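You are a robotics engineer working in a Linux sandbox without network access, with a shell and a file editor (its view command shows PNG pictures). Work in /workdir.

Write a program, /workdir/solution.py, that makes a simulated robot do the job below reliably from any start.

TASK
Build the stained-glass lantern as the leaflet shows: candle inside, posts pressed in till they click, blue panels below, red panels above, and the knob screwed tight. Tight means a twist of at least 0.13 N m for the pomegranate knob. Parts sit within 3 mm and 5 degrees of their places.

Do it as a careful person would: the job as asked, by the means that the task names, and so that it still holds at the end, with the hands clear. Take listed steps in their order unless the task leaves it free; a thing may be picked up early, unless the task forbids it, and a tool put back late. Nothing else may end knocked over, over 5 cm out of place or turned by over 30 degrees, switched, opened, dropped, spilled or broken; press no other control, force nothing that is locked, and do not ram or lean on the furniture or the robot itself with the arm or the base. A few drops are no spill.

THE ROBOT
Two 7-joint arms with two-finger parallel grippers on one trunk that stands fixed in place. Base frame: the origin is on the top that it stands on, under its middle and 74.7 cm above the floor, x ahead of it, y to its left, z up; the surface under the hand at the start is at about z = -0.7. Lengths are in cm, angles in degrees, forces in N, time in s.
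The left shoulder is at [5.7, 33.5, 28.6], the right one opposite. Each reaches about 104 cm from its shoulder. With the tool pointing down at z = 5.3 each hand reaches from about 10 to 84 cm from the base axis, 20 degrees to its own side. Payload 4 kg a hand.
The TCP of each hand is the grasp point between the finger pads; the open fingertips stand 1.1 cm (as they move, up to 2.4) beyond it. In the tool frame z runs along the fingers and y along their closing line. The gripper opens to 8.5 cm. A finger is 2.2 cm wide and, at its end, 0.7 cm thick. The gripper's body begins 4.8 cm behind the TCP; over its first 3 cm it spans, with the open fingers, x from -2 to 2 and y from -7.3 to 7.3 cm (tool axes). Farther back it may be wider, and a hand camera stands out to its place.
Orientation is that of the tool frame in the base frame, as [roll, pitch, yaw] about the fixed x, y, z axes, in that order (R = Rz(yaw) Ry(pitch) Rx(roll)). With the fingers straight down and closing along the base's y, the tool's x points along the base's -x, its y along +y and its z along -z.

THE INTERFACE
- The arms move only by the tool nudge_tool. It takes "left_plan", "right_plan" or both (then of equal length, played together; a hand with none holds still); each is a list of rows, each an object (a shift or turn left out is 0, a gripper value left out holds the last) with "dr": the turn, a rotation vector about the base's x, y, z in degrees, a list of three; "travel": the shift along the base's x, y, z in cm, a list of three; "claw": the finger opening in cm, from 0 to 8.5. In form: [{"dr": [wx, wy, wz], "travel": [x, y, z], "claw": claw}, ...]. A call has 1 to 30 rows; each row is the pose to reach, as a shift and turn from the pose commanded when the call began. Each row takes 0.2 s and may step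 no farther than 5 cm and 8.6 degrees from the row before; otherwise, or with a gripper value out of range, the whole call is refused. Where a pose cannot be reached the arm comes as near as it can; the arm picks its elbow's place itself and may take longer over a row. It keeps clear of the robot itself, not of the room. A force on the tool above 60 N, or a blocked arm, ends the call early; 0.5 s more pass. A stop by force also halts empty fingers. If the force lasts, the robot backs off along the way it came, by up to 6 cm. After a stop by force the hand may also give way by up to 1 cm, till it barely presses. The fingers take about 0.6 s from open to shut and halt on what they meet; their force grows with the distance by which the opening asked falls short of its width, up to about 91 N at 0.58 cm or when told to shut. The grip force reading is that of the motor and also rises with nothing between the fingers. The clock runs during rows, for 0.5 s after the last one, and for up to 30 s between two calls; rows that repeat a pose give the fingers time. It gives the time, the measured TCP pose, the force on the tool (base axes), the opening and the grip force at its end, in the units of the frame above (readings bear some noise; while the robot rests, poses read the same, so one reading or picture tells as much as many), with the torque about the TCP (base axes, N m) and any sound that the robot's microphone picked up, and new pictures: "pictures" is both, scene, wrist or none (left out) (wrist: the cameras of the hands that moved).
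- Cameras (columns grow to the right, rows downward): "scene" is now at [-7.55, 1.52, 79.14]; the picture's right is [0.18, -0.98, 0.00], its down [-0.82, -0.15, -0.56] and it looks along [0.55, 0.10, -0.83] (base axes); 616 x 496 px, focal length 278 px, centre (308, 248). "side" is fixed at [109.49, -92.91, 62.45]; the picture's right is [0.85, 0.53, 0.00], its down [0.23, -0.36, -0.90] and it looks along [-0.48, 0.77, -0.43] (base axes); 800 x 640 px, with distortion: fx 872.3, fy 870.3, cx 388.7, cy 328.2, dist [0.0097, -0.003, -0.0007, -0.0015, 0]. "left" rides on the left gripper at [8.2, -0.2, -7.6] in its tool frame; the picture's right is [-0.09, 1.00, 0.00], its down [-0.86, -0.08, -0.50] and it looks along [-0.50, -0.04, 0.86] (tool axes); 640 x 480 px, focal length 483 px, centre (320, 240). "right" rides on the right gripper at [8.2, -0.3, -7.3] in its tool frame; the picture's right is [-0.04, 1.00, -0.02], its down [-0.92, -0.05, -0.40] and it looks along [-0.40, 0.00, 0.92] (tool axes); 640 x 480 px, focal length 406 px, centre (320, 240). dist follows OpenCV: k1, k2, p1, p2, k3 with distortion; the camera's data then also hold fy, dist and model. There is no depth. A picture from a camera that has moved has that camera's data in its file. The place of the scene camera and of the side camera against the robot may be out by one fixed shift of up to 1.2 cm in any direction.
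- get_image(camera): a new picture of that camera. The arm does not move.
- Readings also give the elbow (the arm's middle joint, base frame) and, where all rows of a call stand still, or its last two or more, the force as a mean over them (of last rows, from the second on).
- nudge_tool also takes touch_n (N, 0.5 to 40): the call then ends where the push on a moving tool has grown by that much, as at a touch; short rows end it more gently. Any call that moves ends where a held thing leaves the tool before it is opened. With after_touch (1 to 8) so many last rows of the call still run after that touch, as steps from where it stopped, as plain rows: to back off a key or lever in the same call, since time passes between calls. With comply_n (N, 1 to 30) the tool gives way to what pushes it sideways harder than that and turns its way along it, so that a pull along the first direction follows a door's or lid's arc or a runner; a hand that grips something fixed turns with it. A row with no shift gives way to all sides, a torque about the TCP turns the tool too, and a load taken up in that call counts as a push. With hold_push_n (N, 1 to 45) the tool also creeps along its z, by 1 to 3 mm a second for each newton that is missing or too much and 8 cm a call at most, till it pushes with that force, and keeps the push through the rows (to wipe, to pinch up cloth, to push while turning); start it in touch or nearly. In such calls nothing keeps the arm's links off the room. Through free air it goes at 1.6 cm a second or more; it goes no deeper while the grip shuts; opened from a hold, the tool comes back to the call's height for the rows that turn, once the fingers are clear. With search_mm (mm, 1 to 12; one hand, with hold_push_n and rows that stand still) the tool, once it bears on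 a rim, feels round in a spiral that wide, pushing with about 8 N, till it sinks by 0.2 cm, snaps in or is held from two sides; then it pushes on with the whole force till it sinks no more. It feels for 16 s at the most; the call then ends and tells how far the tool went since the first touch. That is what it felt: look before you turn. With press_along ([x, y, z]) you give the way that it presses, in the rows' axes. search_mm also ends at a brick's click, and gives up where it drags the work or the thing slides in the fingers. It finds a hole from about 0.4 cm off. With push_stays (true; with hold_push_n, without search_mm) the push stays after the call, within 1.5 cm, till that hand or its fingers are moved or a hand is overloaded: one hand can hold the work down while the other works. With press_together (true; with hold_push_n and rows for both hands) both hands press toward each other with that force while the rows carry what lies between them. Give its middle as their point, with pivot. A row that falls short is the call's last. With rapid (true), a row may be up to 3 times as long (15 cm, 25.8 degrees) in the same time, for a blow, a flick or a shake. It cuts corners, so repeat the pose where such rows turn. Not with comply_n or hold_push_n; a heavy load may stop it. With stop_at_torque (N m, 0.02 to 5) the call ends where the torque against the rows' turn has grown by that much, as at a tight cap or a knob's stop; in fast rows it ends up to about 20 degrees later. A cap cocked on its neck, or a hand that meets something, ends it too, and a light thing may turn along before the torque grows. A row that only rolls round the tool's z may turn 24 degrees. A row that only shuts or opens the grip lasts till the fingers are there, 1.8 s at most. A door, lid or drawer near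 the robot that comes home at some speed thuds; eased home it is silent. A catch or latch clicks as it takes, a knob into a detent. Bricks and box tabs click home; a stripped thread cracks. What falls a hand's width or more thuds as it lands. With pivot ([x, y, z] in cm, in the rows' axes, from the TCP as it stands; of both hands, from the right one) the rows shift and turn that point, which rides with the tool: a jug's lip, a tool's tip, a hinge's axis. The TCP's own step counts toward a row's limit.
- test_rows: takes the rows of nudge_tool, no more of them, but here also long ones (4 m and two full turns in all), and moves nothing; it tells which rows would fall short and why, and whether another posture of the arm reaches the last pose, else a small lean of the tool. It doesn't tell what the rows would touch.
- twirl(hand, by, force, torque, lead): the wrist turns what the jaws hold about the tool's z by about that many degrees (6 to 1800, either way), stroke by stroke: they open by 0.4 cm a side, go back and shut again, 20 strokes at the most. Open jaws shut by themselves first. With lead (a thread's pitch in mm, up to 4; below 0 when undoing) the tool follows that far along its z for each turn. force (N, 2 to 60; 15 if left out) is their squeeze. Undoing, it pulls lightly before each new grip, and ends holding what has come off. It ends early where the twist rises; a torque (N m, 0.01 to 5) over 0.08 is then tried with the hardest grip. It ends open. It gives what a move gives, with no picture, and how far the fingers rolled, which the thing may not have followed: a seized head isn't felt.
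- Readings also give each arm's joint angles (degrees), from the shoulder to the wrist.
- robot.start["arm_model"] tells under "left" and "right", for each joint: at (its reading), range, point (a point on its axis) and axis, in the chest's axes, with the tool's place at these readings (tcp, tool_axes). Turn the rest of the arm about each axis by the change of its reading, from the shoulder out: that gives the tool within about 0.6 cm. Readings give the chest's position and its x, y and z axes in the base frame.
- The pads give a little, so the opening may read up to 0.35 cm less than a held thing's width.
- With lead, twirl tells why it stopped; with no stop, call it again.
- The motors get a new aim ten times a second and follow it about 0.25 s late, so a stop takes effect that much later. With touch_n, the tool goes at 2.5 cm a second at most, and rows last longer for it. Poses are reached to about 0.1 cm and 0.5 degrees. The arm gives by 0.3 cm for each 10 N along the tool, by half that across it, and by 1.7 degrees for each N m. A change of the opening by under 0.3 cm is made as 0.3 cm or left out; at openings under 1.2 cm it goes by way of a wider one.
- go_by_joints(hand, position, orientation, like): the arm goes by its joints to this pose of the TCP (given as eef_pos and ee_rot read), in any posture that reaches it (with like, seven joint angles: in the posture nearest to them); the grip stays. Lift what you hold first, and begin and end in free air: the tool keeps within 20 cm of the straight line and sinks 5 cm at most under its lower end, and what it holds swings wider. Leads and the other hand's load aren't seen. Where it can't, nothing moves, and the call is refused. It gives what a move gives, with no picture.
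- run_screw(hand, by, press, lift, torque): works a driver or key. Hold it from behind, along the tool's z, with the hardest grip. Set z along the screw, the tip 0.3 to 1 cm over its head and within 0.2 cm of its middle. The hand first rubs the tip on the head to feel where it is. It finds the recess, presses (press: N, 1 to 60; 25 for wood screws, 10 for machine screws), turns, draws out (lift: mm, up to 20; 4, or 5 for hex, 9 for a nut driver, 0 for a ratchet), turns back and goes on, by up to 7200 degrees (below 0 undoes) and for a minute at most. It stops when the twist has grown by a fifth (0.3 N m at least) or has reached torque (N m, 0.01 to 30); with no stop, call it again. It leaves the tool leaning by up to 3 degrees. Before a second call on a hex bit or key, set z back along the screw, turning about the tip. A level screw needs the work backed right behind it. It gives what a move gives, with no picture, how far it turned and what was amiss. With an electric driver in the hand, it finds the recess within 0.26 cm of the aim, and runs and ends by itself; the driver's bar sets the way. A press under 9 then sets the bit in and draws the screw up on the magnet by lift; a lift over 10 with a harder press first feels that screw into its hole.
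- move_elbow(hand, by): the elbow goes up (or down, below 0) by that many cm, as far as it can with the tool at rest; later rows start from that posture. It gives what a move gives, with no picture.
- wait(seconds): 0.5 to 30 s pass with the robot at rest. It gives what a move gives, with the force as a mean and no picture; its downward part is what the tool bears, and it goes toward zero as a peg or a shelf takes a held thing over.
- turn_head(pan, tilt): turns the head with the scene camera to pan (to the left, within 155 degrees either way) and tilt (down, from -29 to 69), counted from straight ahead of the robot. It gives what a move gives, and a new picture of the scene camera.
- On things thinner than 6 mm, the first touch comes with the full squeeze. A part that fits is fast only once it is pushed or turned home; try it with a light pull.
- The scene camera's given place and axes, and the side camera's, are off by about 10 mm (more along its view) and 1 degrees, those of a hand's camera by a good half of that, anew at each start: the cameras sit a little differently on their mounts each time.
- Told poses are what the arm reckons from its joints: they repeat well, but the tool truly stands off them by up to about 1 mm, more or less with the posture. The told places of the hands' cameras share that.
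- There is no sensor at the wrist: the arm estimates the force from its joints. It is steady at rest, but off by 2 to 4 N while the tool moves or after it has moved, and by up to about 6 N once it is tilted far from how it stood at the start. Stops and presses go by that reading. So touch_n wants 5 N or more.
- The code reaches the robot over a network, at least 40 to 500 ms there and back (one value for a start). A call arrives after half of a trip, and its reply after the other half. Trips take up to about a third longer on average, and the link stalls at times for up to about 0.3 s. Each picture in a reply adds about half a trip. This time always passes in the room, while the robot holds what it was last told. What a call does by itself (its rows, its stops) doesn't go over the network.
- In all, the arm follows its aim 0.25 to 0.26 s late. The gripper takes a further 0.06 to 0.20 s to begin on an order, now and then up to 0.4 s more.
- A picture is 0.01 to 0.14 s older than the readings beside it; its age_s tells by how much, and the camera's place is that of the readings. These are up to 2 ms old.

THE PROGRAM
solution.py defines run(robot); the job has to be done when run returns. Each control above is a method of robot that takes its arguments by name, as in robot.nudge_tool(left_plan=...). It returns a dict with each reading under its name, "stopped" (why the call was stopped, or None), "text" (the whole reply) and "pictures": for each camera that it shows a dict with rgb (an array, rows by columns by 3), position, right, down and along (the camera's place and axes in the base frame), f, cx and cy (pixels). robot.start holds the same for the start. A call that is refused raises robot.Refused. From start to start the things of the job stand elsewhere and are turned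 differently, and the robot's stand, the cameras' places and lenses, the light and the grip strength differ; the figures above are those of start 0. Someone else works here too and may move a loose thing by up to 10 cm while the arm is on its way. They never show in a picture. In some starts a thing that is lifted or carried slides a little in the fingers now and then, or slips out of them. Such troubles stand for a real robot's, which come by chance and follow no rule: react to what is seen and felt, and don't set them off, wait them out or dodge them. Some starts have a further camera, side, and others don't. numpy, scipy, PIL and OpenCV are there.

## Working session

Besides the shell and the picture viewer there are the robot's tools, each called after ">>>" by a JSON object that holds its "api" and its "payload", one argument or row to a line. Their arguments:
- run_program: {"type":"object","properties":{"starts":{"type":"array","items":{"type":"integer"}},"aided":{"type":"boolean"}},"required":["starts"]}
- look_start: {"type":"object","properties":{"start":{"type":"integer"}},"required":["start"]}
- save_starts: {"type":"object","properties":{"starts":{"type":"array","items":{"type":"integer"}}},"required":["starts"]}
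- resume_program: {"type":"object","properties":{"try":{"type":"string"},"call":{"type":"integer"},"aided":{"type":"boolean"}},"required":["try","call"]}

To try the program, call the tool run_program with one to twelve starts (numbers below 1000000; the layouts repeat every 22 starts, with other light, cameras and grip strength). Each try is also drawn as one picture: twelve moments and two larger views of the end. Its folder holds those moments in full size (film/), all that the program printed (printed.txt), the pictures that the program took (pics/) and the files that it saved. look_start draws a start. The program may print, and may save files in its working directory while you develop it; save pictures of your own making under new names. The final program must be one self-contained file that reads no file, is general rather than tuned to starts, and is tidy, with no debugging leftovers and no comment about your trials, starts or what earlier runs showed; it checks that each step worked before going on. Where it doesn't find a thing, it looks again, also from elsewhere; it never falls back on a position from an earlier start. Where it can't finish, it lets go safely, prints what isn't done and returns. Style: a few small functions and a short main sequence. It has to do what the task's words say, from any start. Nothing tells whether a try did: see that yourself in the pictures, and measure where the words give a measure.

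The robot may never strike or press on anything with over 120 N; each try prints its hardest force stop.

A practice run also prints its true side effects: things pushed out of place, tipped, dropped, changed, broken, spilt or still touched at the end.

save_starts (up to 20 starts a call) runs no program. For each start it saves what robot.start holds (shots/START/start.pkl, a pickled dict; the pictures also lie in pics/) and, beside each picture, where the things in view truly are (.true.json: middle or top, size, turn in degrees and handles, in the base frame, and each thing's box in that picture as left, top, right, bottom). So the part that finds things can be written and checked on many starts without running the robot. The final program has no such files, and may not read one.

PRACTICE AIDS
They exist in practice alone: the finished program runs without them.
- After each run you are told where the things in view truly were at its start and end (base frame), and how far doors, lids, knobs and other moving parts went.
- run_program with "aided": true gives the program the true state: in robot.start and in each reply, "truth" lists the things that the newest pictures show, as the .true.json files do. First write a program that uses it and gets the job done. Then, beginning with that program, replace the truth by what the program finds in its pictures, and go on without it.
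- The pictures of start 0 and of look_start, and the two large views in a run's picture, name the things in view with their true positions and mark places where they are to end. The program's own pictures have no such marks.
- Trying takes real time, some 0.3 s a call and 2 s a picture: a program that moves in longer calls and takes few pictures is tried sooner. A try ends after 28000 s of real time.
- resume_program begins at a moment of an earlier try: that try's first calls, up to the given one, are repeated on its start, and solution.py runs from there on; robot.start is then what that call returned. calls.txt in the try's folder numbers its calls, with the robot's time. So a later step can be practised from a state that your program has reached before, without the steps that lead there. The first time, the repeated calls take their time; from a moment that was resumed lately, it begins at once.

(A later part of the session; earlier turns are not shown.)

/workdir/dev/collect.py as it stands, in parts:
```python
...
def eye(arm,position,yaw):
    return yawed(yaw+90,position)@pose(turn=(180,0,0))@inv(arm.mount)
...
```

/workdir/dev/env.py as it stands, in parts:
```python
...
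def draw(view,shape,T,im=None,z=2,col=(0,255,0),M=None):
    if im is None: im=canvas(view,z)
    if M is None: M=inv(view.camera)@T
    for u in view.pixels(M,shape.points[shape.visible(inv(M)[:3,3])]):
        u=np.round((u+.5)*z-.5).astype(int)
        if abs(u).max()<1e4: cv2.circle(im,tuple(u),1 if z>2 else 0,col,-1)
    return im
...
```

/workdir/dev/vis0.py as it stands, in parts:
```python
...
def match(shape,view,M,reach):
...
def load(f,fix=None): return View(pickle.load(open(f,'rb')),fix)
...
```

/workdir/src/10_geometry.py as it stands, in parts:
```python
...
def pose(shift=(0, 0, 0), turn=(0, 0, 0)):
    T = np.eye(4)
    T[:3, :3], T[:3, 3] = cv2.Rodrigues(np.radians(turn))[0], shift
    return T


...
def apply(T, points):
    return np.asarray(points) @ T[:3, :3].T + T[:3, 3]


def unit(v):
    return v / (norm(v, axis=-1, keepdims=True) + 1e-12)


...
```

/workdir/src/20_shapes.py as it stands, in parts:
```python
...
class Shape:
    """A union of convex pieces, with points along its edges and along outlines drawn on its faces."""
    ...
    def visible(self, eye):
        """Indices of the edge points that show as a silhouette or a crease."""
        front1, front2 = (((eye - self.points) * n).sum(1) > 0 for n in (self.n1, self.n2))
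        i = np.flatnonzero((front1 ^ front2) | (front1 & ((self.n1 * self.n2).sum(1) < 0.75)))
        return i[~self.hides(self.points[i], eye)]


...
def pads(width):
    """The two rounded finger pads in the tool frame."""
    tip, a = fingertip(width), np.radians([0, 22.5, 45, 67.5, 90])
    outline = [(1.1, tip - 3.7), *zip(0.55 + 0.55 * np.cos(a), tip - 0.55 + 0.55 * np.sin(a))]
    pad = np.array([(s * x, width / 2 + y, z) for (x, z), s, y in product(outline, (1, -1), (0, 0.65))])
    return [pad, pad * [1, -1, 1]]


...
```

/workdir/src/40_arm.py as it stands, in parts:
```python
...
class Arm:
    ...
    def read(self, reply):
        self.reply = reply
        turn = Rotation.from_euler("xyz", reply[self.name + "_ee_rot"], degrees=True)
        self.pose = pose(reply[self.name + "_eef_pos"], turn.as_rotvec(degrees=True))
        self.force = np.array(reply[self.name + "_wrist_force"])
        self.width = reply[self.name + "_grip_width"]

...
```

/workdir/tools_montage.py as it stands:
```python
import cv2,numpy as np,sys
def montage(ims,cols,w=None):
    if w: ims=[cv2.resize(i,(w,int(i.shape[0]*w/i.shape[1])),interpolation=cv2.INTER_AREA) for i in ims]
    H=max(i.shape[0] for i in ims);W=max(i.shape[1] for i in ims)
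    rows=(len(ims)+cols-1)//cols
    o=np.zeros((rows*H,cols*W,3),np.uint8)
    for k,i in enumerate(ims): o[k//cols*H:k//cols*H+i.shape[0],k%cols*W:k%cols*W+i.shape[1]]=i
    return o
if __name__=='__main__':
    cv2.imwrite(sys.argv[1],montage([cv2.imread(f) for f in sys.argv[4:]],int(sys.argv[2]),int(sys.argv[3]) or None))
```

>>> {"api": "run_program", "payload": {
  "starts": [23,24,27,28,30,32,35,36,38,39,41,43],
  "aided": true
}}

```text
start 23: the program ran to its end; ended at 104 s after 57 calls; force stops 0; side effects: none; picture: runs/009_start23/film.png
truly, at the start (base frame, cm): lantern base middle [49.7, -15.7, 0.9], turned -64.0 degrees; lantern candle middle [46.0, 4.5, 2.8], turned 28.0 degrees; blue lattice panel middle [61.5, -49.8, 3.7], turned -98.0 degrees; red lattice panel middle [59.4, -36.2, 3.7], turned 87.0 degrees; cross rail middle [34.5, -58.5, 0.1], turned 97.0 degrees; blue lattice panel middle [51.4, -49.0, 3.7], turned 97.0 degrees; red lattice panel middle [49.8, -36.2, 3.7], turned 85.0 degrees; cross rail middle [37.8, -34.5, 0.8], turned 90.0 degrees; blue lattice panel middle [53.9, -36.0, 3.7], turned -93.0 degrees; red lattice panel middle [62.1, -37.4, 3.7], turned -101.0 degrees; cross rail middle [40.6, -53.6, 0.8], turned -30.0 degrees; blue lattice panel middle [56.9, -48.7, 3.7], turned 87.0 degrees; red lattice panel middle [46.0, -48.8, 3.7], turned -89.0 degrees; cross rail middle [43.9, -34.7, 0.8], turned -130.0 degrees; top frame middle [63.1, 8.0, 0.9], turned -96.0 degrees; lantern roof middle [66.2, 19.9, 3.4], turned 93.0 degrees
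truly, at the end (base frame, cm): lantern base middle [49.7, -15.7, 0.9], turned -64.0 degrees; lantern candle middle [46.0, 4.5, 2.8], turned 28.0 degrees; blue lattice panel middle [61.5, -49.8, 3.7], turned -98.0 degrees; red lattice panel middle [59.4, -36.2, 3.7], turned 87.0 degrees; cross rail middle [34.5, -58.5, 0.1], turned 97.0 degrees; blue lattice panel middle [51.4, -49.0, 3.7], turned 97.0 degrees; red lattice panel middle [49.8, -36.2, 3.7], turned 85.0 degrees; cross rail middle [37.8, -34.5, 0.8], turned 90.0 degrees; blue lattice panel middle [53.9, -36.0, 3.7], turned -93.0 degrees; red lattice panel middle [62.1, -37.4, 3.7], turned -101.0 degrees; cross rail middle [40.6, -53.6, 0.8], turned -30.0 degrees; blue lattice panel middle [56.9, -48.7, 3.7], turned 87.0 degrees; red lattice panel middle [46.0, -48.8, 3.7], turned -89.0 degrees; cross rail middle [43.9, -34.7, 0.8], turned -130.0 degrees; top frame middle [63.1, 8.0, 0.9], turned -96.0 degrees; lantern roof middle [66.2, 19.9, 3.4], turned 93.0 degrees

start 24: the program ran to its end; ended at 97 s after 56 calls; force stops 0; side effects: none; picture: runs/009_start24/film.png
truly, at the start (base frame, cm): lantern base middle [53.4, 2.0, 1.4], turned -73.0 degrees; lantern candle middle [35.1, 21.0, 3.2], turned 172.0 degrees; blue lattice panel middle [57.1, -32.3, 4.0], turned -87.0 degrees; red lattice panel middle [56.9, -18.4, 4.0], turned 79.0 degrees; cross rail middle [40.3, -38.3, 1.3], turned 104.0 degrees; blue lattice panel middle [65.6, -29.7, 4.0], turned 83.0 degrees; red lattice panel middle [61.9, -18.0, 4.0], turned -106.0 degrees; cross rail middle [40.2, -33.2, 1.3], turned 118.0 degrees; blue lattice panel middle [46.7, -18.1, 4.0], turned -86.0 degrees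; red lattice panel middle [50.9, -18.3, 4.0], turned 96.0 degrees; cross rail middle [34.6, -21.5, 0.9], turned 47.0 degrees; blue lattice panel middle [54.5, -29.9, 4.0], turned 88.0 degrees; red lattice panel middle [46.2, -29.2, 4.0], turned -95.0 degrees; cross rail middle [22.8, -32.4, 0.5], turned 175.0 degrees; top frame middle [56.0, 24.6, 1.3], turned -164.0 degrees; lantern roof middle [55.9, 39.7, 3.8], turned 79.0 degrees
truly, at the end (base frame, cm): lantern base middle [53.4, 2.0, 1.4], turned -73.0 degrees; lantern candle middle [35.1, 21.0, 3.2], turned 172.0 degrees; blue lattice panel middle [57.1, -32.3, 4.0], turned -87.0 degrees; red lattice panel middle [56.9, -18.4, 4.0], turned 79.0 degrees; cross rail middle [40.3, -38.3, 1.3], turned 104.0 degrees; blue lattice panel middle [65.6, -29.7, 4.0], turned 83.0 degrees; red lattice panel middle [61.9, -18.0, 4.0], turned -106.0 degrees; cross rail middle [40.2, -33.2, 1.3], turned 118.0 degrees; blue lattice panel middle [46.7, -18.1, 4.0], turned -86.0 degrees; red lattice panel middle [50.9, -18.3, 4.0], turned 96.0 degrees; cross rail middle [34.6, -21.5, 0.9], turned 47.0 degrees; blue lattice panel middle [54.5, -29.9, 4.0], turned 88.0 degrees; red lattice panel middle [46.2, -29.2, 4.0], turned -95.0 degrees; cross rail middle [22.8, -32.4, 0.5], turned 175.0 degrees; top frame middle [56.0, 24.6, 1.3], turned -164.0 degrees; lantern roof middle [55.9, 39.7, 3.8], turned 79.0 degrees

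start 27: the program ran to its end; ended at 92 s after 57 calls; force stops 0; side effects: none; picture: runs/009_start27/film.png
truly, at the start (base frame, cm): lantern base middle [56.1, -8.0, 1.4], turned 176.0 degrees; lantern candle middle [36.7, 39.2, 3.3], turned 138.0 degrees; blue lattice panel middle [49.2, -27.5, 4.2], turned -104.0 degrees; red lattice panel middle [63.5, -42.1, 4.2], turned -87.0 degrees; cross rail middle [23.2, -35.5, 0.5], turned 117.0 degrees; blue lattice panel middle [46.8, -43.0, 4.2], turned -87.0 degrees; red lattice panel middle [57.9, -42.4, 4.2], turned -87.0 degrees; cross rail middle [34.6, -38.0, 1.3], turned 103.0 degrees; blue lattice panel middle [50.5, -41.5, 4.2], turned -86.0 degrees; red lattice panel middle [61.2, -27.3, 4.2], turned -84.0 degrees; cross rail middle [24.9, -47.0, 0.5], turned -82.0 degrees; blue lattice panel middle [43.7, -27.9, 4.2], turned 101.0 degrees; red lattice panel middle [55.7, -29.9, 4.2], turned -91.0 degrees; cross rail middle [37.5, -28.5, 1.3], turned -104.0 degrees; top frame middle [56.5, 13.3, 1.4], turned 120.0 degrees; lantern roof middle [62.7, 36.7, 3.9], turned 38.0 degrees
truly, at the end (base frame, cm): lantern base middle [56.1, -8.0, 1.4], turned 176.0 degrees; lantern candle middle [36.7, 39.2, 3.3], turned 138.0 degrees; blue lattice panel middle [49.2, -27.5, 4.2], turned -104.0 degrees; red lattice panel middle [63.5, -42.1, 4.2], turned -87.0 degrees; cross rail middle [23.2, -35.5, 0.5], turned 117.0 degrees; blue lattice panel middle [46.8, -43.0, 4.2], turned -87.0 degrees; red lattice panel middle [57.9, -42.4, 4.2], turned -87.0 degrees; cross rail middle [34.6, -38.0, 1.3], turned 103.0 degrees; blue lattice panel middle [50.5, -41.5, 4.2], turned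 -86.0 degrees; red lattice panel middle [61.2, -27.3, 4.2], turned -84.0 degrees; cross rail middle [24.9, -47.0, 0.5], turned -82.0 degrees; blue lattice panel middle [43.7, -27.9, 4.2], turned 101.0 degrees; red lattice panel middle [55.7, -29.9, 4.2], turned -91.0 degrees; cross rail middle [37.5, -28.5, 1.3], turned -104.0 degrees; top frame middle [56.5, 13.3, 1.4], turned 120.0 degrees; lantern roof middle [62.7, 36.7, 3.9], turned 38.0 degrees

start 28: the program ran to its end; ended at 104 s after 56 calls; force stops 0; side effects: none; picture: runs/009_start28/film.png
truly, at the start (base frame, cm): lantern base middle [56.9, -11.1, 0.6], turned -100.0 degrees; lantern candle middle [47.6, 32.2, 2.4], turned 30.0 degrees; blue lattice panel middle [68.7, -32.1, 3.3], turned -98.0 degrees; red lattice panel middle [58.1, -30.7, 3.3], turned 84.0 degrees; cross rail middle [38.9, -32.9, -0.2], turned 97.0 degrees; blue lattice panel middle [59.5, -42.8, 3.3], turned -112.0 degrees; red lattice panel middle [62.4, -44.5, 3.3], turned -100.0 degrees; cross rail middle [46.9, -31.2, 0.5], turned 79.0 degrees; blue lattice panel middle [52.0, -42.6, 3.3], turned -100.0 degrees; red lattice panel middle [62.5, -32.1, 3.3], turned -105.0 degrees; cross rail middle [43.3, -53.4, -0.2], turned 23.0 degrees; blue lattice panel middle [52.0, -30.4, 3.3], turned -106.0 degrees; red lattice panel middle [69.8, -43.8, 3.3], turned 91.0 degrees; cross rail middle [42.7, -39.7, 0.5], turned -98.0 degrees; top frame middle [60.5, 13.0, 0.6], turned -113.0 degrees; lantern roof middle [69.2, 26.8, 3.0], turned -147.0 degrees
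truly, at the end (base frame, cm): lantern base middle [56.9, -11.1, 0.6], turned -100.0 degrees; lantern candle middle [47.6, 32.2, 2.4], turned 30.0 degrees; blue lattice panel middle [68.7, -32.1, 3.3], turned -98.0 degrees; red lattice panel middle [58.1, -30.7, 3.3], turned 84.0 degrees; cross rail middle [38.9, -32.9, -0.2], turned 97.0 degrees; blue lattice panel middle [59.5, -42.8, 3.3], turned -112.0 degrees; red lattice panel middle [62.4, -44.5, 3.3], turned -100.0 degrees; cross rail middle [46.9, -31.2, 0.5], turned 79.0 degrees; blue lattice panel middle [52.0, -42.6, 3.3], turned -100.0 degrees; red lattice panel middle [62.5, -32.1, 3.3], turned -105.0 degrees; cross rail middle [43.3, -53.4, -0.2], turned 23.0 degrees; blue lattice panel middle [52.0, -30.4, 3.3], turned -106.0 degrees; red lattice panel middle [69.8, -43.8, 3.3], turned 91.0 degrees; cross rail middle [42.7, -39.7, 0.5], turned -98.0 degrees; top frame middle [60.5, 13.0, 0.6], turned -113.0 degrees; lantern roof middle [69.2, 26.8, 3.0], turned -147.0 degrees

start 30: the program ran to its end; ended at 30 s after 56 calls; force stops 0; side effects: none; picture: runs/009_start30/film.png
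truly, at the start (base frame, cm): lantern base middle [53.7, 5.6, 0.7], turned -96.0 degrees; lantern candle middle [30.5, 24.9, 1.8], turned 151.0 degrees; blue lattice panel middle [47.2, -26.9, 3.4], turned 94.0 degrees; red lattice panel middle [57.1, -13.1, 3.4], turned -86.0 degrees; cross rail middle [16.9, -20.8, -0.1], turned 55.0 degrees; blue lattice panel middle [63.4, -25.8, 3.4], turned -86.0 degrees; red lattice panel middle [49.6, -15.0, 3.4], turned -97.0 degrees; cross rail middle [41.5, -32.6, 0.6], turned -174.0 degrees; blue lattice panel middle [52.6, -26.6, 3.4], turned 94.0 degrees; red lattice panel middle [44.2, -13.7, 3.4], turned -74.0 degrees; cross rail middle [16.8, -30.1, -0.1], turned 13.0 degrees; blue lattice panel middle [56.0, -26.0, 3.4], turned 87.0 degrees; red lattice panel middle [60.5, -14.4, 3.4], turned 107.0 degrees; cross rail middle [36.2, -10.0, 0.6], turned 52.0 degrees; top frame middle [57.0, 29.6, 0.7], turned 37.0 degrees; lantern roof middle [51.0, 47.0, 3.2], turned -6.0 degrees
truly, at the end (base frame, cm): lantern base middle [53.7, 5.6, 0.7], turned -96.0 degrees; lantern candle middle [30.5, 24.9, 1.8], turned 151.0 degrees; blue lattice panel middle [47.2, -26.9, 3.4], turned 94.0 degrees; red lattice panel middle [57.1, -13.1, 3.4], turned -86.0 degrees; cross rail middle [16.9, -20.8, -0.1], turned 55.0 degrees; blue lattice panel middle [63.4, -25.8, 3.4], turned -86.0 degrees; red lattice panel middle [49.6, -15.0, 3.4], turned -97.0 degrees; cross rail middle [41.5, -32.6, 0.6], turned -174.0 degrees; blue lattice panel middle [52.6, -26.6, 3.4], turned 94.0 degrees; red lattice panel middle [44.2, -13.7, 3.4], turned -74.0 degrees; cross rail middle [16.8, -30.1, -0.1], turned 13.0 degrees; blue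 lattice panel middle [56.0, -26.0, 3.4], turned 87.0 degrees; red lattice panel middle [60.5, -14.4, 3.4], turned 107.0 degrees; cross rail middle [36.2, -10.0, 0.6], turned 52.0 degrees; top frame middle [57.0, 29.6, 0.7], turned 37.0 degrees; lantern roof middle [51.0, 47.0, 3.2], turned -6.0 degrees
ls0 SHORT [51.1, 64.0, 138.4, 111.2, -52.8, 117.4, -175.3]
ls1 SHORT [50.7, 63.7, 138.1, 111.2, -52.8, 117.5, -175.5]
ls2 SHORT [50.8, 63.6, 138.3, 111.6, -52.9, 117.2, -175.2]
ls3 SHORT [50.7, 63.9, 138.4, 111.8, -53.0, 117.3, -175.6]
ls4 SHORT [50.7, 63.7, 138.4, 111.9, -52.8, 117.1, -175.3]
ls5 SHORT [50.7, 63.8, 138.7, 112.1, -52.6, 117.2, -175.6]
ls6 SHORT [51.1, 63.8, 139.1, 112.7, -52.7, 117.0, -175.4]
ls7 SHORT [51.1, 63.8, 139.1, 112.6, -52.6, 117.0, -175.4]
ls8 SHORT [51.1, 63.8, 139.1, 112.6, -52.6, 117.0, -175.4]
lc0 SHORT [51.6, 64.1, 137.9, 111.0, -53.2, 117.8, -175.3]
lc1 SHORT [51.6, 64.0, 137.9, 111.1, -53.2, 117.8, -175.3]
lc2 SHORT [51.6, 64.1, 137.9, 111.3, -53.2, 117.7, -175.2]
lc3 SHORT [51.7, 64.2, 137.9, 111.4, -53.1, 117.6, -175.1]
rs0 SHORT [45.6, 56.4, 153.8, 130.5, -45.7, 109.1, -173.6]
rs1 SHORT [37.3, 60.1, 155.3, 128.7, -45.8, 117.5, -175.2]
rs2 SHORT [37.1, 60.0, 155.0, 128.7, -46.1, 117.5, -175.3]
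rs3 SHORT [37.1, 60.1, 155.0, 128.9, -46.1, 117.4, -175.2]
rs4 SHORT [37.1, 60.1, 155.0, 128.8, -46.1, 117.4, -175.2]
rs5 SHORT [37.3, 60.2, 155.6, 129.0, -45.7, 117.4, -175.4]
rs6 SHORT [37.3, 60.2, 155.5, 129.0, -45.7, 117.4, -175.4]
rs7 SHORT [37.2, 60.0, 155.7, 129.3, -45.5, 117.5, -175.4]
rs8 SHORT [37.4, 60.0, 156.0, 129.4, -45.3, 117.4, -175.4]
rc0 SHORT [37.4, 60.0, 155.9, 129.6, -45.3, 117.3, -175.3]
rc1 SHORT [37.3, 60.0, 156.0, 129.8, -45.2, 117.5, -175.4]
rc2 SHORT [37.6, 60.2, 156.3, 130.0, -45.1, 117.6, -175.5]
rc3 SHORT [40.0, 60.8, 155.7, 129.5, -45.6, 117.3, -175.3]

start 32: the program ran to its end; ended at 111 s after 57 calls; force stops 0; side effects: none; picture: runs/009_start32/film.png
truly, at the start (base frame, cm): lantern base middle [50.5, 2.2, 1.1], turned 57.0 degrees; lantern candle middle [42.3, 40.8, 2.8], turned -75.0 degrees; blue lattice panel middle [70.9, -22.0, 3.7], turned -96.0 degrees; red lattice panel middle [68.7, -33.8, 3.7], turned -97.0 degrees; cross rail middle [53.6, -14.8, 1.0], turned 93.0 degrees; blue lattice panel middle [54.9, -31.5, 3.7], turned 79.0 degrees; red lattice panel middle [65.1, -33.5, 3.7], turned 79.0 degrees; cross rail middle [40.5, -17.2, 0.2], turned 95.0 degrees; blue lattice panel middle [58.5, -32.8, 3.7], turned 79.0 degrees; red lattice panel middle [57.4, -19.0, 3.7], turned -101.0 degrees; cross rail middle [39.3, -45.0, 0.2], turned 84.0 degrees; blue lattice panel middle [62.5, -20.1, 3.7], turned -101.0 degrees; red lattice panel middle [67.6, -21.1, 3.7], turned 79.0 degrees; cross rail middle [32.6, -33.1, 0.2], turned -21.0 degrees; top frame middle [64.5, 25.1, 1.0], turned 138.0 degrees; lantern roof middle [64.6, 44.2, 3.2], turned -50.0 degrees
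truly, at the end (base frame, cm): lantern base middle [50.5, 2.2, 1.1], turned 57.0 degrees; lantern candle middle [42.3, 40.8, 2.8], turned -75.0 degrees; blue lattice panel middle [70.9, -22.0, 3.7], turned -96.0 degrees; red lattice panel middle [68.7, -33.8, 3.7], turned -97.0 degrees; cross rail middle [53.6, -14.8, 1.0], turned 93.0 degrees; blue lattice panel middle [54.9, -31.5, 3.7], turned 79.0 degrees; red lattice panel middle [65.1, -33.5, 3.7], turned 79.0 degrees; cross rail middle [40.5, -17.2, 0.2], turned 95.0 degrees; blue lattice panel middle [58.5, -32.8, 3.7], turned 79.0 degrees; red lattice panel middle [57.4, -19.0, 3.7], turned -101.0 degrees; cross rail middle [39.3, -45.0, 0.2], turned 84.0 degrees; blue lattice panel middle [62.5, -20.1, 3.7], turned -101.0 degrees; red lattice panel middle [67.6, -21.1, 3.7], turned 79.0 degrees; cross rail middle [32.6, -33.1, 0.2], turned -21.0 degrees; top frame middle [64.5, 25.1, 1.0], turned 138.0 degrees; lantern roof middle [64.6, 44.2, 3.2], turned -50.0 degrees

start 35: the program ran to its end; ended at 98 s after 56 calls; force stops 0; side effects: none; picture: runs/009_start35/film.png
truly, at the start (base frame, cm): lantern base middle [55.4, 2.6, 0.4], turned -171.0 degrees; lantern candle middle [47.8, 26.6, 2.2], turned -56.0 degrees; blue lattice panel middle [73.0, -19.6, 3.1], turned -85.0 degrees; red lattice panel middle [74.0, -32.4, 3.1], turned -85.0 degrees; cross rail middle [53.3, -30.6, 0.3], turned -130.0 degrees; blue lattice panel middle [66.3, -20.2, 3.1], turned -85.0 degrees; red lattice panel middle [62.5, -20.5, 3.1], turned -85.0 degrees; cross rail middle [48.9, -37.6, 0.3], turned -85.0 degrees; blue lattice panel middle [68.7, -32.8, 3.1], turned -85.0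 degrees; red lattice panel middle [55.2, -21.5, 3.1], turned 81.0 degrees; cross rail middle [28.7, -27.2, -0.4], turned -138.0 degrees; blue lattice panel middle [63.5, -33.2, 3.1], turned 95.0 degrees; red lattice panel middle [59.8, -33.5, 3.1], turned -79.0 degrees; cross rail middle [43.2, -20.2, -0.4], turned -86.0 degrees; top frame middle [65.6, 25.7, 0.4], turned 2.0 degrees; lantern roof middle [67.3, 41.9, 2.8], turned 133.0 degrees
truly, at the end (base frame, cm): lantern base middle [55.4, 2.6, 0.4], turned -171.0 degrees; lantern candle middle [47.8, 26.6, 2.2], turned -56.0 degrees; blue lattice panel middle [73.0, -19.6, 3.1], turned -85.0 degrees; red lattice panel middle [74.0, -32.4, 3.1], turned -85.0 degrees; cross rail middle [53.3, -30.6, 0.3], turned -130.0 degrees; blue lattice panel middle [66.3, -20.2, 3.1], turned -85.0 degrees; red lattice panel middle [62.5, -20.5, 3.1], turned -85.0 degrees; cross rail middle [48.9, -37.6, 0.3], turned -85.0 degrees; blue lattice panel middle [68.7, -32.8, 3.1], turned -85.0 degrees; red lattice panel middle [55.2, -21.5, 3.1], turned 81.0 degrees; cross rail middle [28.7, -27.2, -0.4], turned -138.0 degrees; blue lattice panel middle [63.5, -33.2, 3.1], turned 95.0 degrees; red lattice panel middle [59.8, -33.5, 3.1], turned -79.0 degrees; cross rail middle [43.2, -20.2, -0.4], turned -86.0 degrees; top frame middle [65.6, 25.7, 0.4], turned 2.0 degrees; lantern roof middle [67.3, 41.9, 2.8], turned 133.0 degrees

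start 36: the program ran to its end; ended at 91 s after 56 calls; force stops 0; side effects: none; picture: runs/009_start36/film.png
truly, at the start (base frame, cm): lantern base middle [65.3, 4.2, 0.6], turned -76.0 degrees; lantern candle middle [40.7, 25.2, 2.4], turned 68.0 degrees; blue lattice panel middle [71.4, -33.0, 3.2], turned -73.0 degrees; red lattice panel middle [72.9, -19.7, 3.2], turned -83.0 degrees; cross rail middle [54.5, -27.6, 0.5], turned 102.0 degrees; blue lattice panel middle [64.4, -21.1, 3.2], turned -66.0 degrees; red lattice panel middle [56.3, -22.1, 3.2], turned 96.0 degrees; cross rail middle [28.2, -31.0, -0.3], turned -122.0 degrees; blue lattice panel middle [59.4, -20.7, 3.2], turned -98.0 degrees; red lattice panel middle [60.5, -34.3, 3.2], turned -74.0 degrees; cross rail middle [47.6, -22.5, 0.5], turned 91.0 degrees; blue lattice panel middle [68.1, -33.5, 3.2], turned 96.0 degrees; red lattice panel middle [57.7, -34.7, 3.2], turned -84.0 degrees; cross rail middle [51.8, -42.9, 0.5], turned -42.0 degrees; top frame middle [62.6, 28.4, 0.5], turned -53.0 degrees; lantern roof middle [57.1, 40.8, 3.0], turned -63.0 degrees
truly, at the end (base frame, cm): lantern base middle [65.3, 4.2, 0.6], turned -76.0 degrees; lantern candle middle [40.7, 25.2, 2.4], turned 68.0 degrees; blue lattice panel middle [71.4, -33.0, 3.2], turned -73.0 degrees; red lattice panel middle [72.9, -19.7, 3.2], turned -83.0 degrees; cross rail middle [54.5, -27.6, 0.5], turned 102.0 degrees; blue lattice panel middle [64.4, -21.1, 3.2], turned -66.0 degrees; red lattice panel middle [56.3, -22.1, 3.2], turned 96.0 degrees; cross rail middle [28.2, -31.0, -0.3], turned -122.0 degrees; blue lattice panel middle [59.4, -20.7, 3.2], turned -98.0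 degrees; red lattice panel middle [60.5, -34.3, 3.2], turned -74.0 degrees; cross rail middle [47.6, -22.5, 0.5], turned 91.0 degrees; blue lattice panel middle [68.1, -33.5, 3.2], turned 96.0 degrees; red lattice panel middle [57.7, -34.7, 3.2], turned -84.0 degrees; cross rail middle [51.8, -42.9, 0.5], turned -42.0 degrees; top frame middle [62.6, 28.4, 0.5], turned -53.0 degrees; lantern roof middle [57.1, 40.8, 3.0], turned -63.0 degrees

start 38: the program ran to its end; ended at 104 s after 56 calls; force stops 0; side effects: none; picture: runs/009_start38/film.png
truly, at the start (base frame, cm): lantern base middle [53.8, 8.3, 1.3], turned -34.0 degrees; lantern candle middle [35.2, 25.7, 3.2], turned 19.0 degrees; blue lattice panel middle [66.5, -10.1, 4.1], turned -78.0 degrees; red lattice panel middle [53.9, -12.6, 4.1], turned 93.0 degrees; cross rail middle [44.3, -12.4, 1.2], turned 121.0 degrees; blue lattice panel middle [47.3, -25.7, 4.1], turned 87.0 degrees; red lattice panel middle [61.0, -11.6, 4.1], turned 95.0 degrees; cross rail middle [31.4, -22.0, 0.4], turned 109.0 degrees; blue lattice panel middle [65.7, -25.6, 4.1], turned 93.0 degrees; red lattice panel middle [55.8, -25.6, 4.1], turned -87.0 degrees; cross rail middle [42.6, -21.5, 1.2], turned -53.0 degrees; blue lattice panel middle [48.3, -12.9, 4.1], turned -87.0 degrees; red lattice panel middle [62.0, -25.1, 4.1], turned -82.0 degrees; cross rail middle [37.3, -30.0, 1.2], turned 75.0 degrees; top frame middle [54.2, 32.3, 1.2], turned -80.0 degrees; lantern roof middle [48.9, 50.7, 3.8], turned -114.0 degrees
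truly, at the end (base frame, cm): lantern base middle [53.8, 8.3, 1.3], turned -34.0 degrees; lantern candle middle [35.2, 25.7, 3.2], turned 19.0 degrees; blue lattice panel middle [66.5, -10.1, 4.1], turned -78.0 degrees; red lattice panel middle [53.9, -12.6, 4.1], turned 93.0 degrees; cross rail middle [44.3, -12.4, 1.2], turned 121.0 degrees; blue lattice panel middle [47.3, -25.7, 4.1], turned 87.0 degrees; red lattice panel middle [61.0, -11.6, 4.1], turned 95.0 degrees; cross rail middle [31.4, -22.0, 0.4], turned 109.0 degrees; blue lattice panel middle [65.7, -25.6, 4.1], turned 93.0 degrees; red lattice panel middle [55.8, -25.6, 4.1], turned -87.0 degrees; cross rail middle [42.6, -21.5, 1.2], turned -53.0 degrees; blue lattice panel middle [48.3, -12.9, 4.1], turned -87.0 degrees; red lattice panel middle [62.0, -25.1, 4.1], turned -82.0 degrees; cross rail middle [37.3, -30.0, 1.2], turned 75.0 degrees; top frame middle [54.2, 32.3, 1.2], turned -80.0 degrees; lantern roof middle [48.9, 50.7, 3.8], turned -114.0 degrees

start 39: the program ran to its end; ended at 94 s after 57 calls; force stops 0; side effects: none; picture: runs/009_start39/film.png
truly, at the start (base frame, cm): lantern base middle [50.3, 0.5, 1.2], turned -159.0 degrees; lantern candle middle [30.7, 34.8, 3.0], turned 84.0 degrees; blue lattice panel middle [63.9, -33.4, 3.8], turned -103.0 degrees; red lattice panel middle [67.1, -35.1, 3.8], turned -96.0 degrees; cross rail middle [34.7, -20.8, 0.3], turned -141.0 degrees; blue lattice panel middle [53.1, -32.9, 3.8], turned -88.0 degrees; red lattice panel middle [66.9, -23.2, 3.8], turned -93.0 degrees; cross rail middle [48.5, -43.4, 0.3], turned 8.0 degrees; blue lattice panel middle [57.8, -21.3, 3.8], turned 84.0 degrees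; red lattice panel middle [57.7, -33.6, 3.8], turned -95.0 degrees; cross rail middle [42.9, -33.6, 1.1], turned -133.0 degrees; blue lattice panel middle [52.5, -20.7, 3.8], turned 84.0 degrees; red lattice panel middle [63.1, -21.8, 3.8], turned -96.0 degrees; cross rail middle [20.3, -25.7, 0.3], turned -157.0 degrees; top frame middle [53.8, 25.7, 1.1], turned -167.0 degrees; lantern roof middle [57.0, 40.0, 3.6], turned -100.0 degrees
truly, at the end (base frame, cm): lantern base middle [50.3, 0.5, 1.2], turned -159.0 degrees; lantern candle middle [30.7, 34.8, 3.0], turned 84.0 degrees; blue lattice panel middle [63.9, -33.4, 3.8], turned -103.0 degrees; red lattice panel middle [67.1, -35.1, 3.8], turned -96.0 degrees; cross rail middle [34.7, -20.8, 0.3], turned -141.0 degrees; blue lattice panel middle [53.1, -32.9, 3.8], turned -88.0 degrees; red lattice panel middle [66.9, -23.2, 3.8], turned -93.0 degrees; cross rail middle [48.5, -43.4, 0.3], turned 8.0 degrees; blue lattice panel middle [57.8, -21.3, 3.8], turned 84.0 degrees; red lattice panel middle [57.7, -33.6, 3.8], turned -95.0 degrees; cross rail middle [42.9, -33.6, 1.1], turned -133.0 degrees; blue lattice panel middle [52.5, -20.7, 3.8], turned 84.0 degrees; red lattice panel middle [63.1, -21.8, 3.8], turned -96.0 degrees; cross rail middle [20.3, -25.7, 0.3], turned -157.0 degrees; top frame middle [53.8, 25.7, 1.1], turned -167.0 degrees; lantern roof middle [57.0, 40.0, 3.6], turned -100.0 degrees

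start 41: the program ran to its end; ended at 105 s after 57 calls; force stops 0; side effects: none; picture: runs/009_start41/film.png
truly, at the start (base frame, cm): lantern base middle [49.5, -14.3, 0.5], turned 74.0 degrees; lantern candle middle [48.3, 6.9, 2.3], turned -36.0 degrees; blue lattice panel middle [64.7, -51.4, 3.2], turned -92.0 degrees; red lattice panel middle [66.6, -38.9, 3.2], turned -97.0 degrees; cross rail middle [40.1, -33.7, 0.4], turned 100.0 degrees; blue lattice panel middle [53.9, -51.0, 3.2], turned 88.0 degrees; red lattice panel middle [61.5, -50.6, 3.2], turned -107.0 degrees; cross rail middle [41.0, -57.6, 0.4], turned -179.0 degrees; blue lattice panel middle [46.7, -52.2, 3.2], turned 96.0 degrees; red lattice panel middle [47.6, -37.7, 3.2], turned -90.0 degrees; cross rail middle [25.6, -48.8, -0.4], turned -44.0 degrees; blue lattice panel middle [59.8, -38.0, 3.2], turned 87.0 degrees; red lattice panel middle [52.0, -38.4, 3.2], turned 89.0 degrees; cross rail middle [38.1, -42.6, 0.4], turned 169.0 degrees; top frame middle [65.4, 1.3, 0.4], turned 32.0 degrees; lantern roof middle [63.7, 25.4, 2.9], turned 73.0 degrees
truly, at the end (base frame, cm): lantern base middle [49.5, -14.3, 0.5], turned 74.0 degrees; lantern candle middle [48.3, 6.9, 2.3], turned -36.0 degrees; blue lattice panel middle [64.7, -51.4, 3.2], turned -92.0 degrees; red lattice panel middle [66.6, -38.9, 3.2], turned -97.0 degrees; cross rail middle [40.1, -33.7, 0.4], turned 100.0 degrees; blue lattice panel middle [53.9, -51.0, 3.2], turned 88.0 degrees; red lattice panel middle [61.5, -50.6, 3.2], turned -107.0 degrees; cross rail middle [41.0, -57.6, 0.4], turned -179.0 degrees; blue lattice panel middle [46.7, -52.2, 3.2], turned 96.0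 degrees; red lattice panel middle [47.6, -37.7, 3.2], turned -90.0 degrees; cross rail middle [25.6, -48.8, -0.4], turned -44.0 degrees; blue lattice panel middle [59.8, -38.0, 3.2], turned 87.0 degrees; red lattice panel middle [52.0, -38.4, 3.2], turned 89.0 degrees; cross rail middle [38.1, -42.6, 0.4], turned 169.0 degrees; top frame middle [65.4, 1.3, 0.4], turned 32.0 degrees; lantern roof middle [63.7, 25.4, 2.9], turned 73.0 degrees

start 43: the program ran to its end; ended at 103 s after 57 calls; force stops 0; side effects: none; picture: runs/009_start43/film.png
truly, at the start (base frame, cm): lantern base middle [48.4, -7.3, 0.8], turned 30.0 degrees; lantern candle middle [38.8, 10.6, 1.8], turned 171.0 degrees; blue lattice panel middle [47.0, -43.8, 3.4], turned -92.0 degrees; red lattice panel middle [65.1, -45.5, 3.4], turned -95.0 degrees; cross rail middle [40.9, -33.2, 0.7], turned 128.0 degrees; blue lattice panel middle [58.7, -46.0, 3.4], turned -95.0 degrees; red lattice panel middle [57.5, -33.6, 3.4], turned -76.0 degrees; cross rail middle [39.7, -41.1, 0.7], turned -87.0 degrees; blue lattice panel middle [53.2, -33.2, 3.4], turned -92.0 degrees; red lattice panel middle [55.0, -46.0, 3.4], turned -92.0 degrees; cross rail middle [32.8, -31.9, 0.0], turned -95.0 degrees; blue lattice panel middle [49.4, -32.5, 3.4], turned -95.0 degrees; red lattice panel middle [65.0, -33.8, 3.4], turned -95.0 degrees; cross rail middle [19.5, -41.1, 0.0], turned 84.0 degrees; top frame middle [68.2, 11.6, 0.8], turned 63.0 degrees; lantern roof middle [73.4, 28.3, 3.2], turned -95.0 degrees
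truly, at the end (base frame, cm): lantern base middle [48.4, -7.3, 0.8], turned 30.0 degrees; lantern candle middle [38.8, 10.6, 1.8], turned 171.0 degrees; blue lattice panel middle [47.0, -43.8, 3.4], turned -92.0 degrees; red lattice panel middle [65.1, -45.5, 3.4], turned -95.0 degrees; cross rail middle [40.9, -33.2, 0.7], turned 128.0 degrees; blue lattice panel middle [58.7, -46.0, 3.4], turned -95.0 degrees; red lattice panel middle [57.5, -33.6, 3.4], turned -76.0 degrees; cross rail middle [39.7, -41.1, 0.7], turned -87.0 degrees; blue lattice panel middle [53.2, -33.2, 3.4], turned -92.0 degrees; red lattice panel middle [55.0, -46.0, 3.4], turned -92.0 degrees; cross rail middle [32.8, -31.9, 0.0], turned -95.0 degrees; blue lattice panel middle [49.4, -32.5, 3.4], turned -95.0 degrees; red lattice panel middle [65.0, -33.8, 3.4], turned -95.0 degrees; cross rail middle [19.5, -41.1, 0.0], turned 84.0 degrees; top frame middle [68.2, 11.6, 0.8], turned 63.0 degrees; lantern roof middle [73.4, 28.3, 3.2], turned -95.0 degrees
```

```bash
cd /workdir && python3 - <<'E'
exec(open('dev/env.py').read())
S={n:pickle.load(open(f'shots/{n}/start.pkl','rb')) for n in range(24)}
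S[30]=pickle.load(open('runs/009_start30/data.pkl','rb'))['start']
for n,s in S.items():
    print(n,np.round(s['left_joint angles']).astype(int),np.round(s['right_joint angles']).astype(int),np.round(s['left_eef_pos']).astype(int),np.round(s['right_eef_pos']).astype(int))
for h in ('left','right'): print({k:np.round(v,2).tolist() for k,v in S[30]['arm_model'][h].items()})
E
head -12 runs/009_start30/calls.txt | cut -c1-300
```

```text
0 [-28  34 -68  85  31  82 139] [ -3  18 -39  87  12  79 143] [49 24 29] [ 43 -16  32]
1 [ 16  36 -51  58  27  97 123] [  19   27   61   78  -24   88 -140] [46  1 36] [ 50 -47  33]
2 [-16  26 -46  82  19  80 149] [-32  30 -70  81  28  88 144] [50 22 30] [ 48 -26  34]
3 [ 28  13 -15  88   3  79 137] [-36  31 -74  83  30  88 143] [37  8 33] [ 47 -27  33]
4 [ 24  37 -17  50  10  94 143] [   4   27   47   76  -19   85 -139] [54  4 33] [ 50 -52  32]
5 [ 24  23 -16  67   6  90 141] [  37   35   67   86  -33   81 -148] [45  7 37] [ 53 -35  26]
6 [ 15  35 -26  56  15  92 143] [  22   33   63   76  -29   88 -142] [54  8 34] [ 53 -44  31]
7 [-32  34 -66  80  31  85 148] [-30  19 -68  87  18  86 142] [51 29 30] [ 41 -20  35]
8 [  53   23   64   87  -21   83 -168] [-26  26 -38  92  16  68 165] [48 26 32] [ 50 -33  24]
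9 [  3  23 -39  84  15  78 138] [-26  34 -66  86  32  80 138] [44 12 30] [ 49 -23  28]
10 [ -3  20 -37  93  13  71 143] [-32  39 -72  81  37  86 141] [43 16 27] [ 52 -27  29]
11 [ 26  13 -17  85   4  83 137] [-55  40 -93 100  41  84 136] [37  7 35] [ 43 -33  27]
12 [ 21  22 -18  73   7  86 142] [-34  38 -75  92  37  79 134] [45  8 34] [ 48 -25  26]
13 [  2  22 -37  87  14  75 139] [-47  35 -86  90  35  87 140] [44 13 29] [ 45 -30  31]
14 [  7  23 -34  82  13  79 138] [ -8  15 -41  86  10  82 147] [45 11 31] [ 42 -18  34]
15 [ 10  23 -31  82  12  78 139] [-37  38 -78  92  38  81 135] [45 10 30] [ 47 -27  27]
16 [-14  11 -40  89   7  82 154] [-16  32 -54  81  26  80 141] [41 21 35] [ 51 -20  28]
17 [  1  20 -37  82  12  83 142] [-42  42 -86  95  42  83 132] [44 14 34] [ 46 -29  26]
18 [ 26  13 -17  88   4  79 137] [-39  31 -77  85  31  88 143] [37  8 33] [ 47 -28  33]
19 [ 40  21  -7  89   3  70 133] [  26   35   65   86  -32   80 -140] [38  2 26] [ 52 -42  26]
20 [ -2  21 -39  91  14  73 141] [  39   26   66   94  -24   76 -149] [44 15 28] [ 48 -37  27]
21 [ 21  36 -19  55  11  91 144] [  49   31   82   98  -31   79 -142] [54  6 33] [ 46 -35  27]
22 [-26  33 -68  82  30  85 140] [-10  15 -41  90  10  78 148] [49 23 31] [ 42 -18  32]
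23 [ 29  36 -32  51  18  97 127] [  24   19   60   96  -17   75 -140] [46 -4 36] [ 43 -47  29]
30 [  50   27   57   94  -24   72 -168] [  35   26   54   93  -22   72 -157] [49 24 25] [ 50 -34  25]
1 2.4 s nudge_tool
2 5.3 s nudge_tool
3 5.3 s get_image
4 6.1 s nudge_tool
5 6.2 s get_image
6 7.0 s nudge_tool
7 7.0 s get_image
8 7.8 s nudge_tool
9 7.8 s get_image
10 8.6 s nudge_tool
11 8.7 s get_image
12 9.5 s nudge_toolTraceback (most recent call last):
  File "<stdin>", line 6, in <module>
    return _wrapfunc(a, 'round', decimals=decimals, out=out)
    return _wrapit(obj, method, *args, **kwds)
    result = getattr(arr, method)(*args, **kwds)
numpy._core._exceptions._UFuncOutputCastingError: Cannot cast ufunc 'multiply' output from dtype('float64') to dtype('bool') with casting rule 'same_kind'
```

```bash
cd /workdir && grep -E '^r(o|s[025]|c3)' runs/008_start1/printed.txt runs/008_start14/printed.txt | cut -c1-140; python3 - <<'E'
exec(open('dev/env.py').read())
for f in ('008_start1','009_start23'):
    d=pickle.load(open(f'runs/{f}/data.pkl','rb'))
    print([(t['centre'],t['tilt']) for t in d['truth'] if 'rail' in t['name']])
d=pickle.load(open('runs/009_start30/data.pkl','rb'))
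print(d['start']['arm_model']['left'])
E
```

```text
runs/008_start1/printed.txt:ro [51.83 -6.73 38.32] [26.7, 17.1, 6.9, 75.9, -16.6, 71.7, 43.0] 28
runs/008_start1/printed.txt:rc3 [ 47.19 -22.72  26.38] [27.0, 17.5, 16.6, 94.3, -4.3, 67.9, -79.3] -95
runs/008_start1/printed.txt:rs0 [ 27.59 -22.01  38.31] [42.1, -23.1, -1.5, 113.3, 13.9, 74.2, -45.3] -57
runs/008_start1/printed.txt:rs2 [ 57.61 -16.99  38.25] [31.1, 16.5, 14.3, 77.0, 2.0, 66.6, -18.3] -31
runs/008_start1/printed.txt:rs5 [ 25.56 -43.92  38.27] [-1.7, -30.0, 22.9, 114.5, 2.2, 74.2, 23.8] 43
runs/008_start14/printed.txt:ro [51.7  -5.66 37.58] [-1.4, 17.2, -27.8, 82.7, -13.0, 60.9, 43.4] 34
runs/008_start14/printed.txt:rc3 [63.53 -3.19 25.42] [39.0, 50.9, 22.9, 39.2, -8.1, 89.6, -91.7] -110
runs/008_start14/printed.txt:rs0 [ 28.52 -21.43  37.59] [60.3, -27.1, 3.5, 119.8, 25.6, 69.4, -58.9] -61
runs/008_start14/printed.txt:rs2 [ 58.54 -16.45  37.6 ] [46.3, 13.4, 32.2, 87.4, -2.6, 52.3, -12.2] -29
runs/008_start14/printed.txt:rs5 [ 26.49 -43.4   37.63] [9.5, -37.8, 28.0, 119.8, 5.7, 67.1, 19.7] 57
[([34.4, -58.5, 0.1], 90), ([51.8, -25.9, 0.1], 90), ([40.6, -53.6, 0.8], 0), ([43.9, -34.7, 0.8], 0)]
[([34.5, -58.5, 0.1], 90), ([37.8, -34.5, 0.8], 90), ([40.6, -53.6, 0.8], 0), ([43.9, -34.7, 0.8], 0)]
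{'at': [49.63, 26.91, 57.03, 93.6, -23.5, 72.36, -168.26], 'range': [[-175.0, 175.0], [-126.0, 126.0], [-175.0, 175.0], [2.0, 145.0], [-175.0, 175.0], [-117.0, 117.0], [-175.0, 175.0]], 'point': [[6.0, 33.0, -12.83], [6.41, 33.35, 0.0], [13.06, 26.51, 18.76], [19.27, 18.66, 37.28], [38.77, 22.14, 30.75], [48.66, 24.19, 27.55], [48.68, 24.17, 10.8]], 'axis': [[0.0, 0.0, -1.0], [0.7619, 0.6477, 0.0], [0.2932, -0.3448, 0.8917], [-0.07, 0.9224, 0.3797], [0.9332, 0.1951, -0.3018], [-0.2048, 0.9788, -0.0004], [0.0014, -0.0001, -1.0]], 'slides': [False, False, False, False, False, False, False], 'tcp': [48.7, 24.17, -3.4], 'tool_axes': [[-1.0, -0.0013, -0.0014], [-0.0013, 1.0, -0.0001], [0.0014, -0.0001, -1.0]]}
```

```bash
cd /workdir && cat > src/30_vision.py <<'E'
# ---------------------------------------------------------------- edge fitting

def camera_pose(picture):
    axes = np.transpose([picture[key] for key in ("right", "down", "along")])
    return pose(picture["position"], Rotation.from_matrix(axes).as_rotvec(degrees=True))


def sample(image, pixels):
    return cv2.remap(image, pixels.astype("f4"), None, cv2.INTER_LINEAR)


class View:
    """A hand camera's picture, with the tool pose it was taken from and a mask of what is in the way."""

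    def __init__(self, picture, tool, mount):
        self.tool, self.mount = tool, mount
        self.focal, self.centre = picture["f"], np.array([picture["cx"], picture["cy"]]) - 0.5
        self.image = cv2.GaussianBlur(picture["rgb"].astype("f4"), (0, 0), 0.8)
        self.mask_out([])

    @property
    def camera(self):
        return self.tool @ self.mount

    def pixels(self, to_camera, points):
        q = apply(to_camera, points)
        return q[..., :2] / np.maximum(q[..., 2:], 0.3) * self.focal + self.centre

    def mask_out(self, pieces):
        """Hides convex pieces that are given in the tool frame."""
        mask = np.ones(self.image.shape[:2], "f4")
        for piece in pieces:
            cv2.fillConvexPoly(mask, cv2.convexHull(self.pixels(inv(self.mount), piece).astype("i4")), 0)
        self.mask = cv2.erode(mask, np.ones((9, 9)), borderValue=0)
        return self

    def colours(self, points):
        """The picture's colours at a grid of points, and which of them it shows."""
        pixels = self.pixels(inv(self.camera), points)
        return sample(self.image, pixels), sample(self.mask, pixels)


def match_edges(shape, view, to_camera, reach):
    """Pairs each visible edge point with the picture's edge across it: points, pixels, normals, weights."""
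    i = shape.visible(inv(to_camera)[:3, 3])
    i = i[sample(view.mask, view.pixels(to_camera, shape.points)[None])[0, i] > 0.9]
    if not len(i):
        return np.zeros((0, 3)), np.zeros((0, 2)), np.zeros((0, 2)), np.zeros(0)
    points = shape.points[i]
    pixels = view.pixels(to_camera, points)
    along = unit(view.pixels(to_camera, points + 0.01 * shape.along[i]) - pixels)
    across = along[:, ::-1] * [1, -1]
    offsets = np.arange(-reach - 1.5, reach + 1.6, 0.5)
    lines = pixels[:, None] + offsets[:, None] * across[:, None]
    colours = np.mean([sample(view.image, lines + k * along[:, None]) for k in (-1, 0, 1)], 0)
    steps = norm(colours[:, 4:] - colours[:, :-4], axis=2)
    before, at, after, offsets = steps[:, :-2], steps[:, 1:-1], steps[:, 2:], offsets[3:-3]
    contrast = at / (norm(colours[:, 3:-3], axis=2) + 40) * sample(view.mask, lines[:, 3:-3])
    weights = np.where((at >= before) & (at > after), contrast ** 2 / (contrast ** 2 + 0.06 ** 2), 0)
    best = np.arange(len(points)), (weights * np.exp(-0.5 * (offsets / reach) ** 2)).argmax(1)
    peak = 0.25 * (before - after)[best] / np.minimum((before - 2 * at + after)[best], -1e-6)
    return points, pixels + (offsets[best[1]] + peak.clip(-0.3, 0.3))[:, None] * across, across, weights[best]


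def solve(terms, spread, reaches):
    """Finds the parameters q that lay shapes on the edges of views, and the share of edges that agree.

    A term is (shape, view, function from q and view to the shape's pose in that camera's frame).
    """
    spread = np.array(spread, float) + 1e-5
    q = np.zeros(len(spread))
    for reach in reaches:
        matches = [(view, place, *match_edges(shape, view, place(q, view), reach)) for shape, view, place in terms]
        strength = np.concatenate([match[-1] for match in matches])
        if len(strength) < 8:
            return q, 0.0

        def misses(q):
            return np.concatenate([((view.pixels(place(q, view), points) - pixels) * across).sum(1)
                                   for view, place, points, pixels, across, _ in matches if len(points)])

        miss = misses(q)
        slopes = np.transpose([(misses(q + d) - miss) * 1e3 for d in np.diag(spread) * 1e-3])
        step = np.zeros(len(q))
        for width in np.geomspace(reach, max(0.8, reach / 4), 8):
            weight = strength / (1 + ((miss + slopes @ step) / width) ** 2) ** 2
            step = -np.linalg.solve(slopes.T * weight @ slopes + np.eye(len(q)), slopes.T * weight @ miss + q / spread)
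        q = q + step * spread
    return q, np.mean(strength * np.exp(-0.5 * ((miss + slopes @ step) / 0.8) ** 2))


def fit(shape, T, views, spread, reaches=(8, 5, 3, 2, 2)):
    """Refines a shape's pose; spread gives the doubt in shift and turn along the shape's own axes."""
    def place(q, view):
        return inv(view.camera) @ T @ pose(q[:3], q[3:])

    q, score = solve([(shape, view, place) for view in views], spread, reaches)
    return T @ pose(q[:3], q[3:]), score


E
cat > dev/cal3.py <<'E'
exec(open('dev/env.py').read())
import copy
def load(n):
    d=pickle.load(open(glob.glob(f'runs/*_start{n}/data.pkl')[-1],'rb')); V={}
    for h in 'lr':
        m=d['views'][h+'s0']['mount'].copy()
        V[h]=[View(v['picture'],v['tool'],m) for k,v in d['views'].items() if k[0]==h]
    return d,V
def fingerfit(views,w):
    v=copy.copy(views[0]); v.image=np.median([u.image for u in views],0); v.mask_out([])
    F=Shape(pads(w),step=.1); res=[]
    for s in product((-.6,0,.6),(-.6,0,.6),(-1.3,0,1.3)):
        q,sc=solve([(F,v,lambda q,v:inv(v.mount@pose(s+q)))],[1,1,1],(20,14,8,5,3,2))
        res.append((sc,*(s+q)))
    res=np.array(sorted(res)[::-1]); return res,v,F
if __name__=='__main__':
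  ims=[]
  for n in (23,24,27,28,32,35,36,38,39,41,43):
    d,V=load(n)
    for h in 'lr':
        t=time.time(); res,v,F=fingerfit(V[h][:9],8.53); same=norm(res[:,1:]-res[0,1:],axis=1)<.1
        print(n,h,res[0],same.sum(),res[~same][:1,0],'%.1fs'%(time.time()-t),d['views'][h+'s0']['width'])
E
python3 dev/cal3.py
```

```text
23 l [ 0.617  0.087 -0.491  1.017] 3 [0.334] 0.3s 8.52
23 r [ 0.735 -0.45   0.255 -1.14 ] 3 [0.41] 0.2s 8.52
24 l [ 0.673 -0.15  -0.473 -1.047] 3 [0.373] 0.3s 8.53
24 r [ 0.546 -0.123  0.027  0.181] 2 [0.394] 0.2s 8.53
27 l [ 0.667 -0.636  0.305  0.205] 2 [0.517] 0.3s 8.53
27 r [ 0.651  0.091  0.002 -0.004] 2 [0.508] 0.3s 8.53
28 l [ 0.583  0.225 -0.198  0.632] 1 [0.437] 0.2s 8.53
28 r [ 0.707  0.736 -0.378 -1.059] 2 [0.46] 0.3s 8.53
32 l [ 0.584 -0.621  0.522  0.393] 1 [0.431] 0.3s 8.53
32 r [ 0.722  0.47   0.26  -0.043] 2 [0.58] 0.3s 8.53
35 l [ 0.637 -0.143  0.118  0.025] 2 [0.539] 0.3s 8.51
35 r [ 0.675 -0.269 -0.172  0.265] 2 [0.416] 0.3s 8.51
36 l [ 0.699 -0.007  0.073 -0.443] 3 [0.52] 0.3s 8.53
36 r [ 0.728 -0.011  0.402  1.023] 2 [0.434] 0.3s 8.53
38 l [ 0.553  0.411  0.413 -0.339] 1 [0.516] 0.3s 8.53
38 r [ 0.668 -0.217 -0.179 -0.665] 1 [0.415] 0.3s 8.53
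39 l [ 0.708 -0.124 -0.103 -0.021] 2 [0.516] 0.3s 8.51
39 r [ 0.687 -0.116 -0.048 -0.432] 2 [0.412] 0.2s 8.51
41 l [ 0.678  0.541 -0.126  0.407] 3 [0.563] 0.3s 8.53
41 r [ 0.792  0.155 -0.087  0.593] 5 [0.433] 0.3s 8.53
43 l [ 0.643  0.174 -0.088  1.07 ] 1 [0.396] 0.3s 8.53
43 r [ 0.633  0.15  -0.131 -1.453] 1 [0.438] 0.2s 8.53
```

```bash
cd /workdir && python3 - <<'E'
__name__='x'
exec(open('dev/cal3.py').read())
ims=[]
for n,h in ((38,'l'),(24,'r'),(41,'r')):
    d,V=load(n); res,v,F=fingerfit(V[h][:9],8.53)
    ims.append(draw(v,F,None,z=2.5,M=inv(v.mount@pose(res[0,1:])))[720:])
cv2.imwrite('tmp/a.png',montage(ims,1))
E
```

```text
(no output)
```

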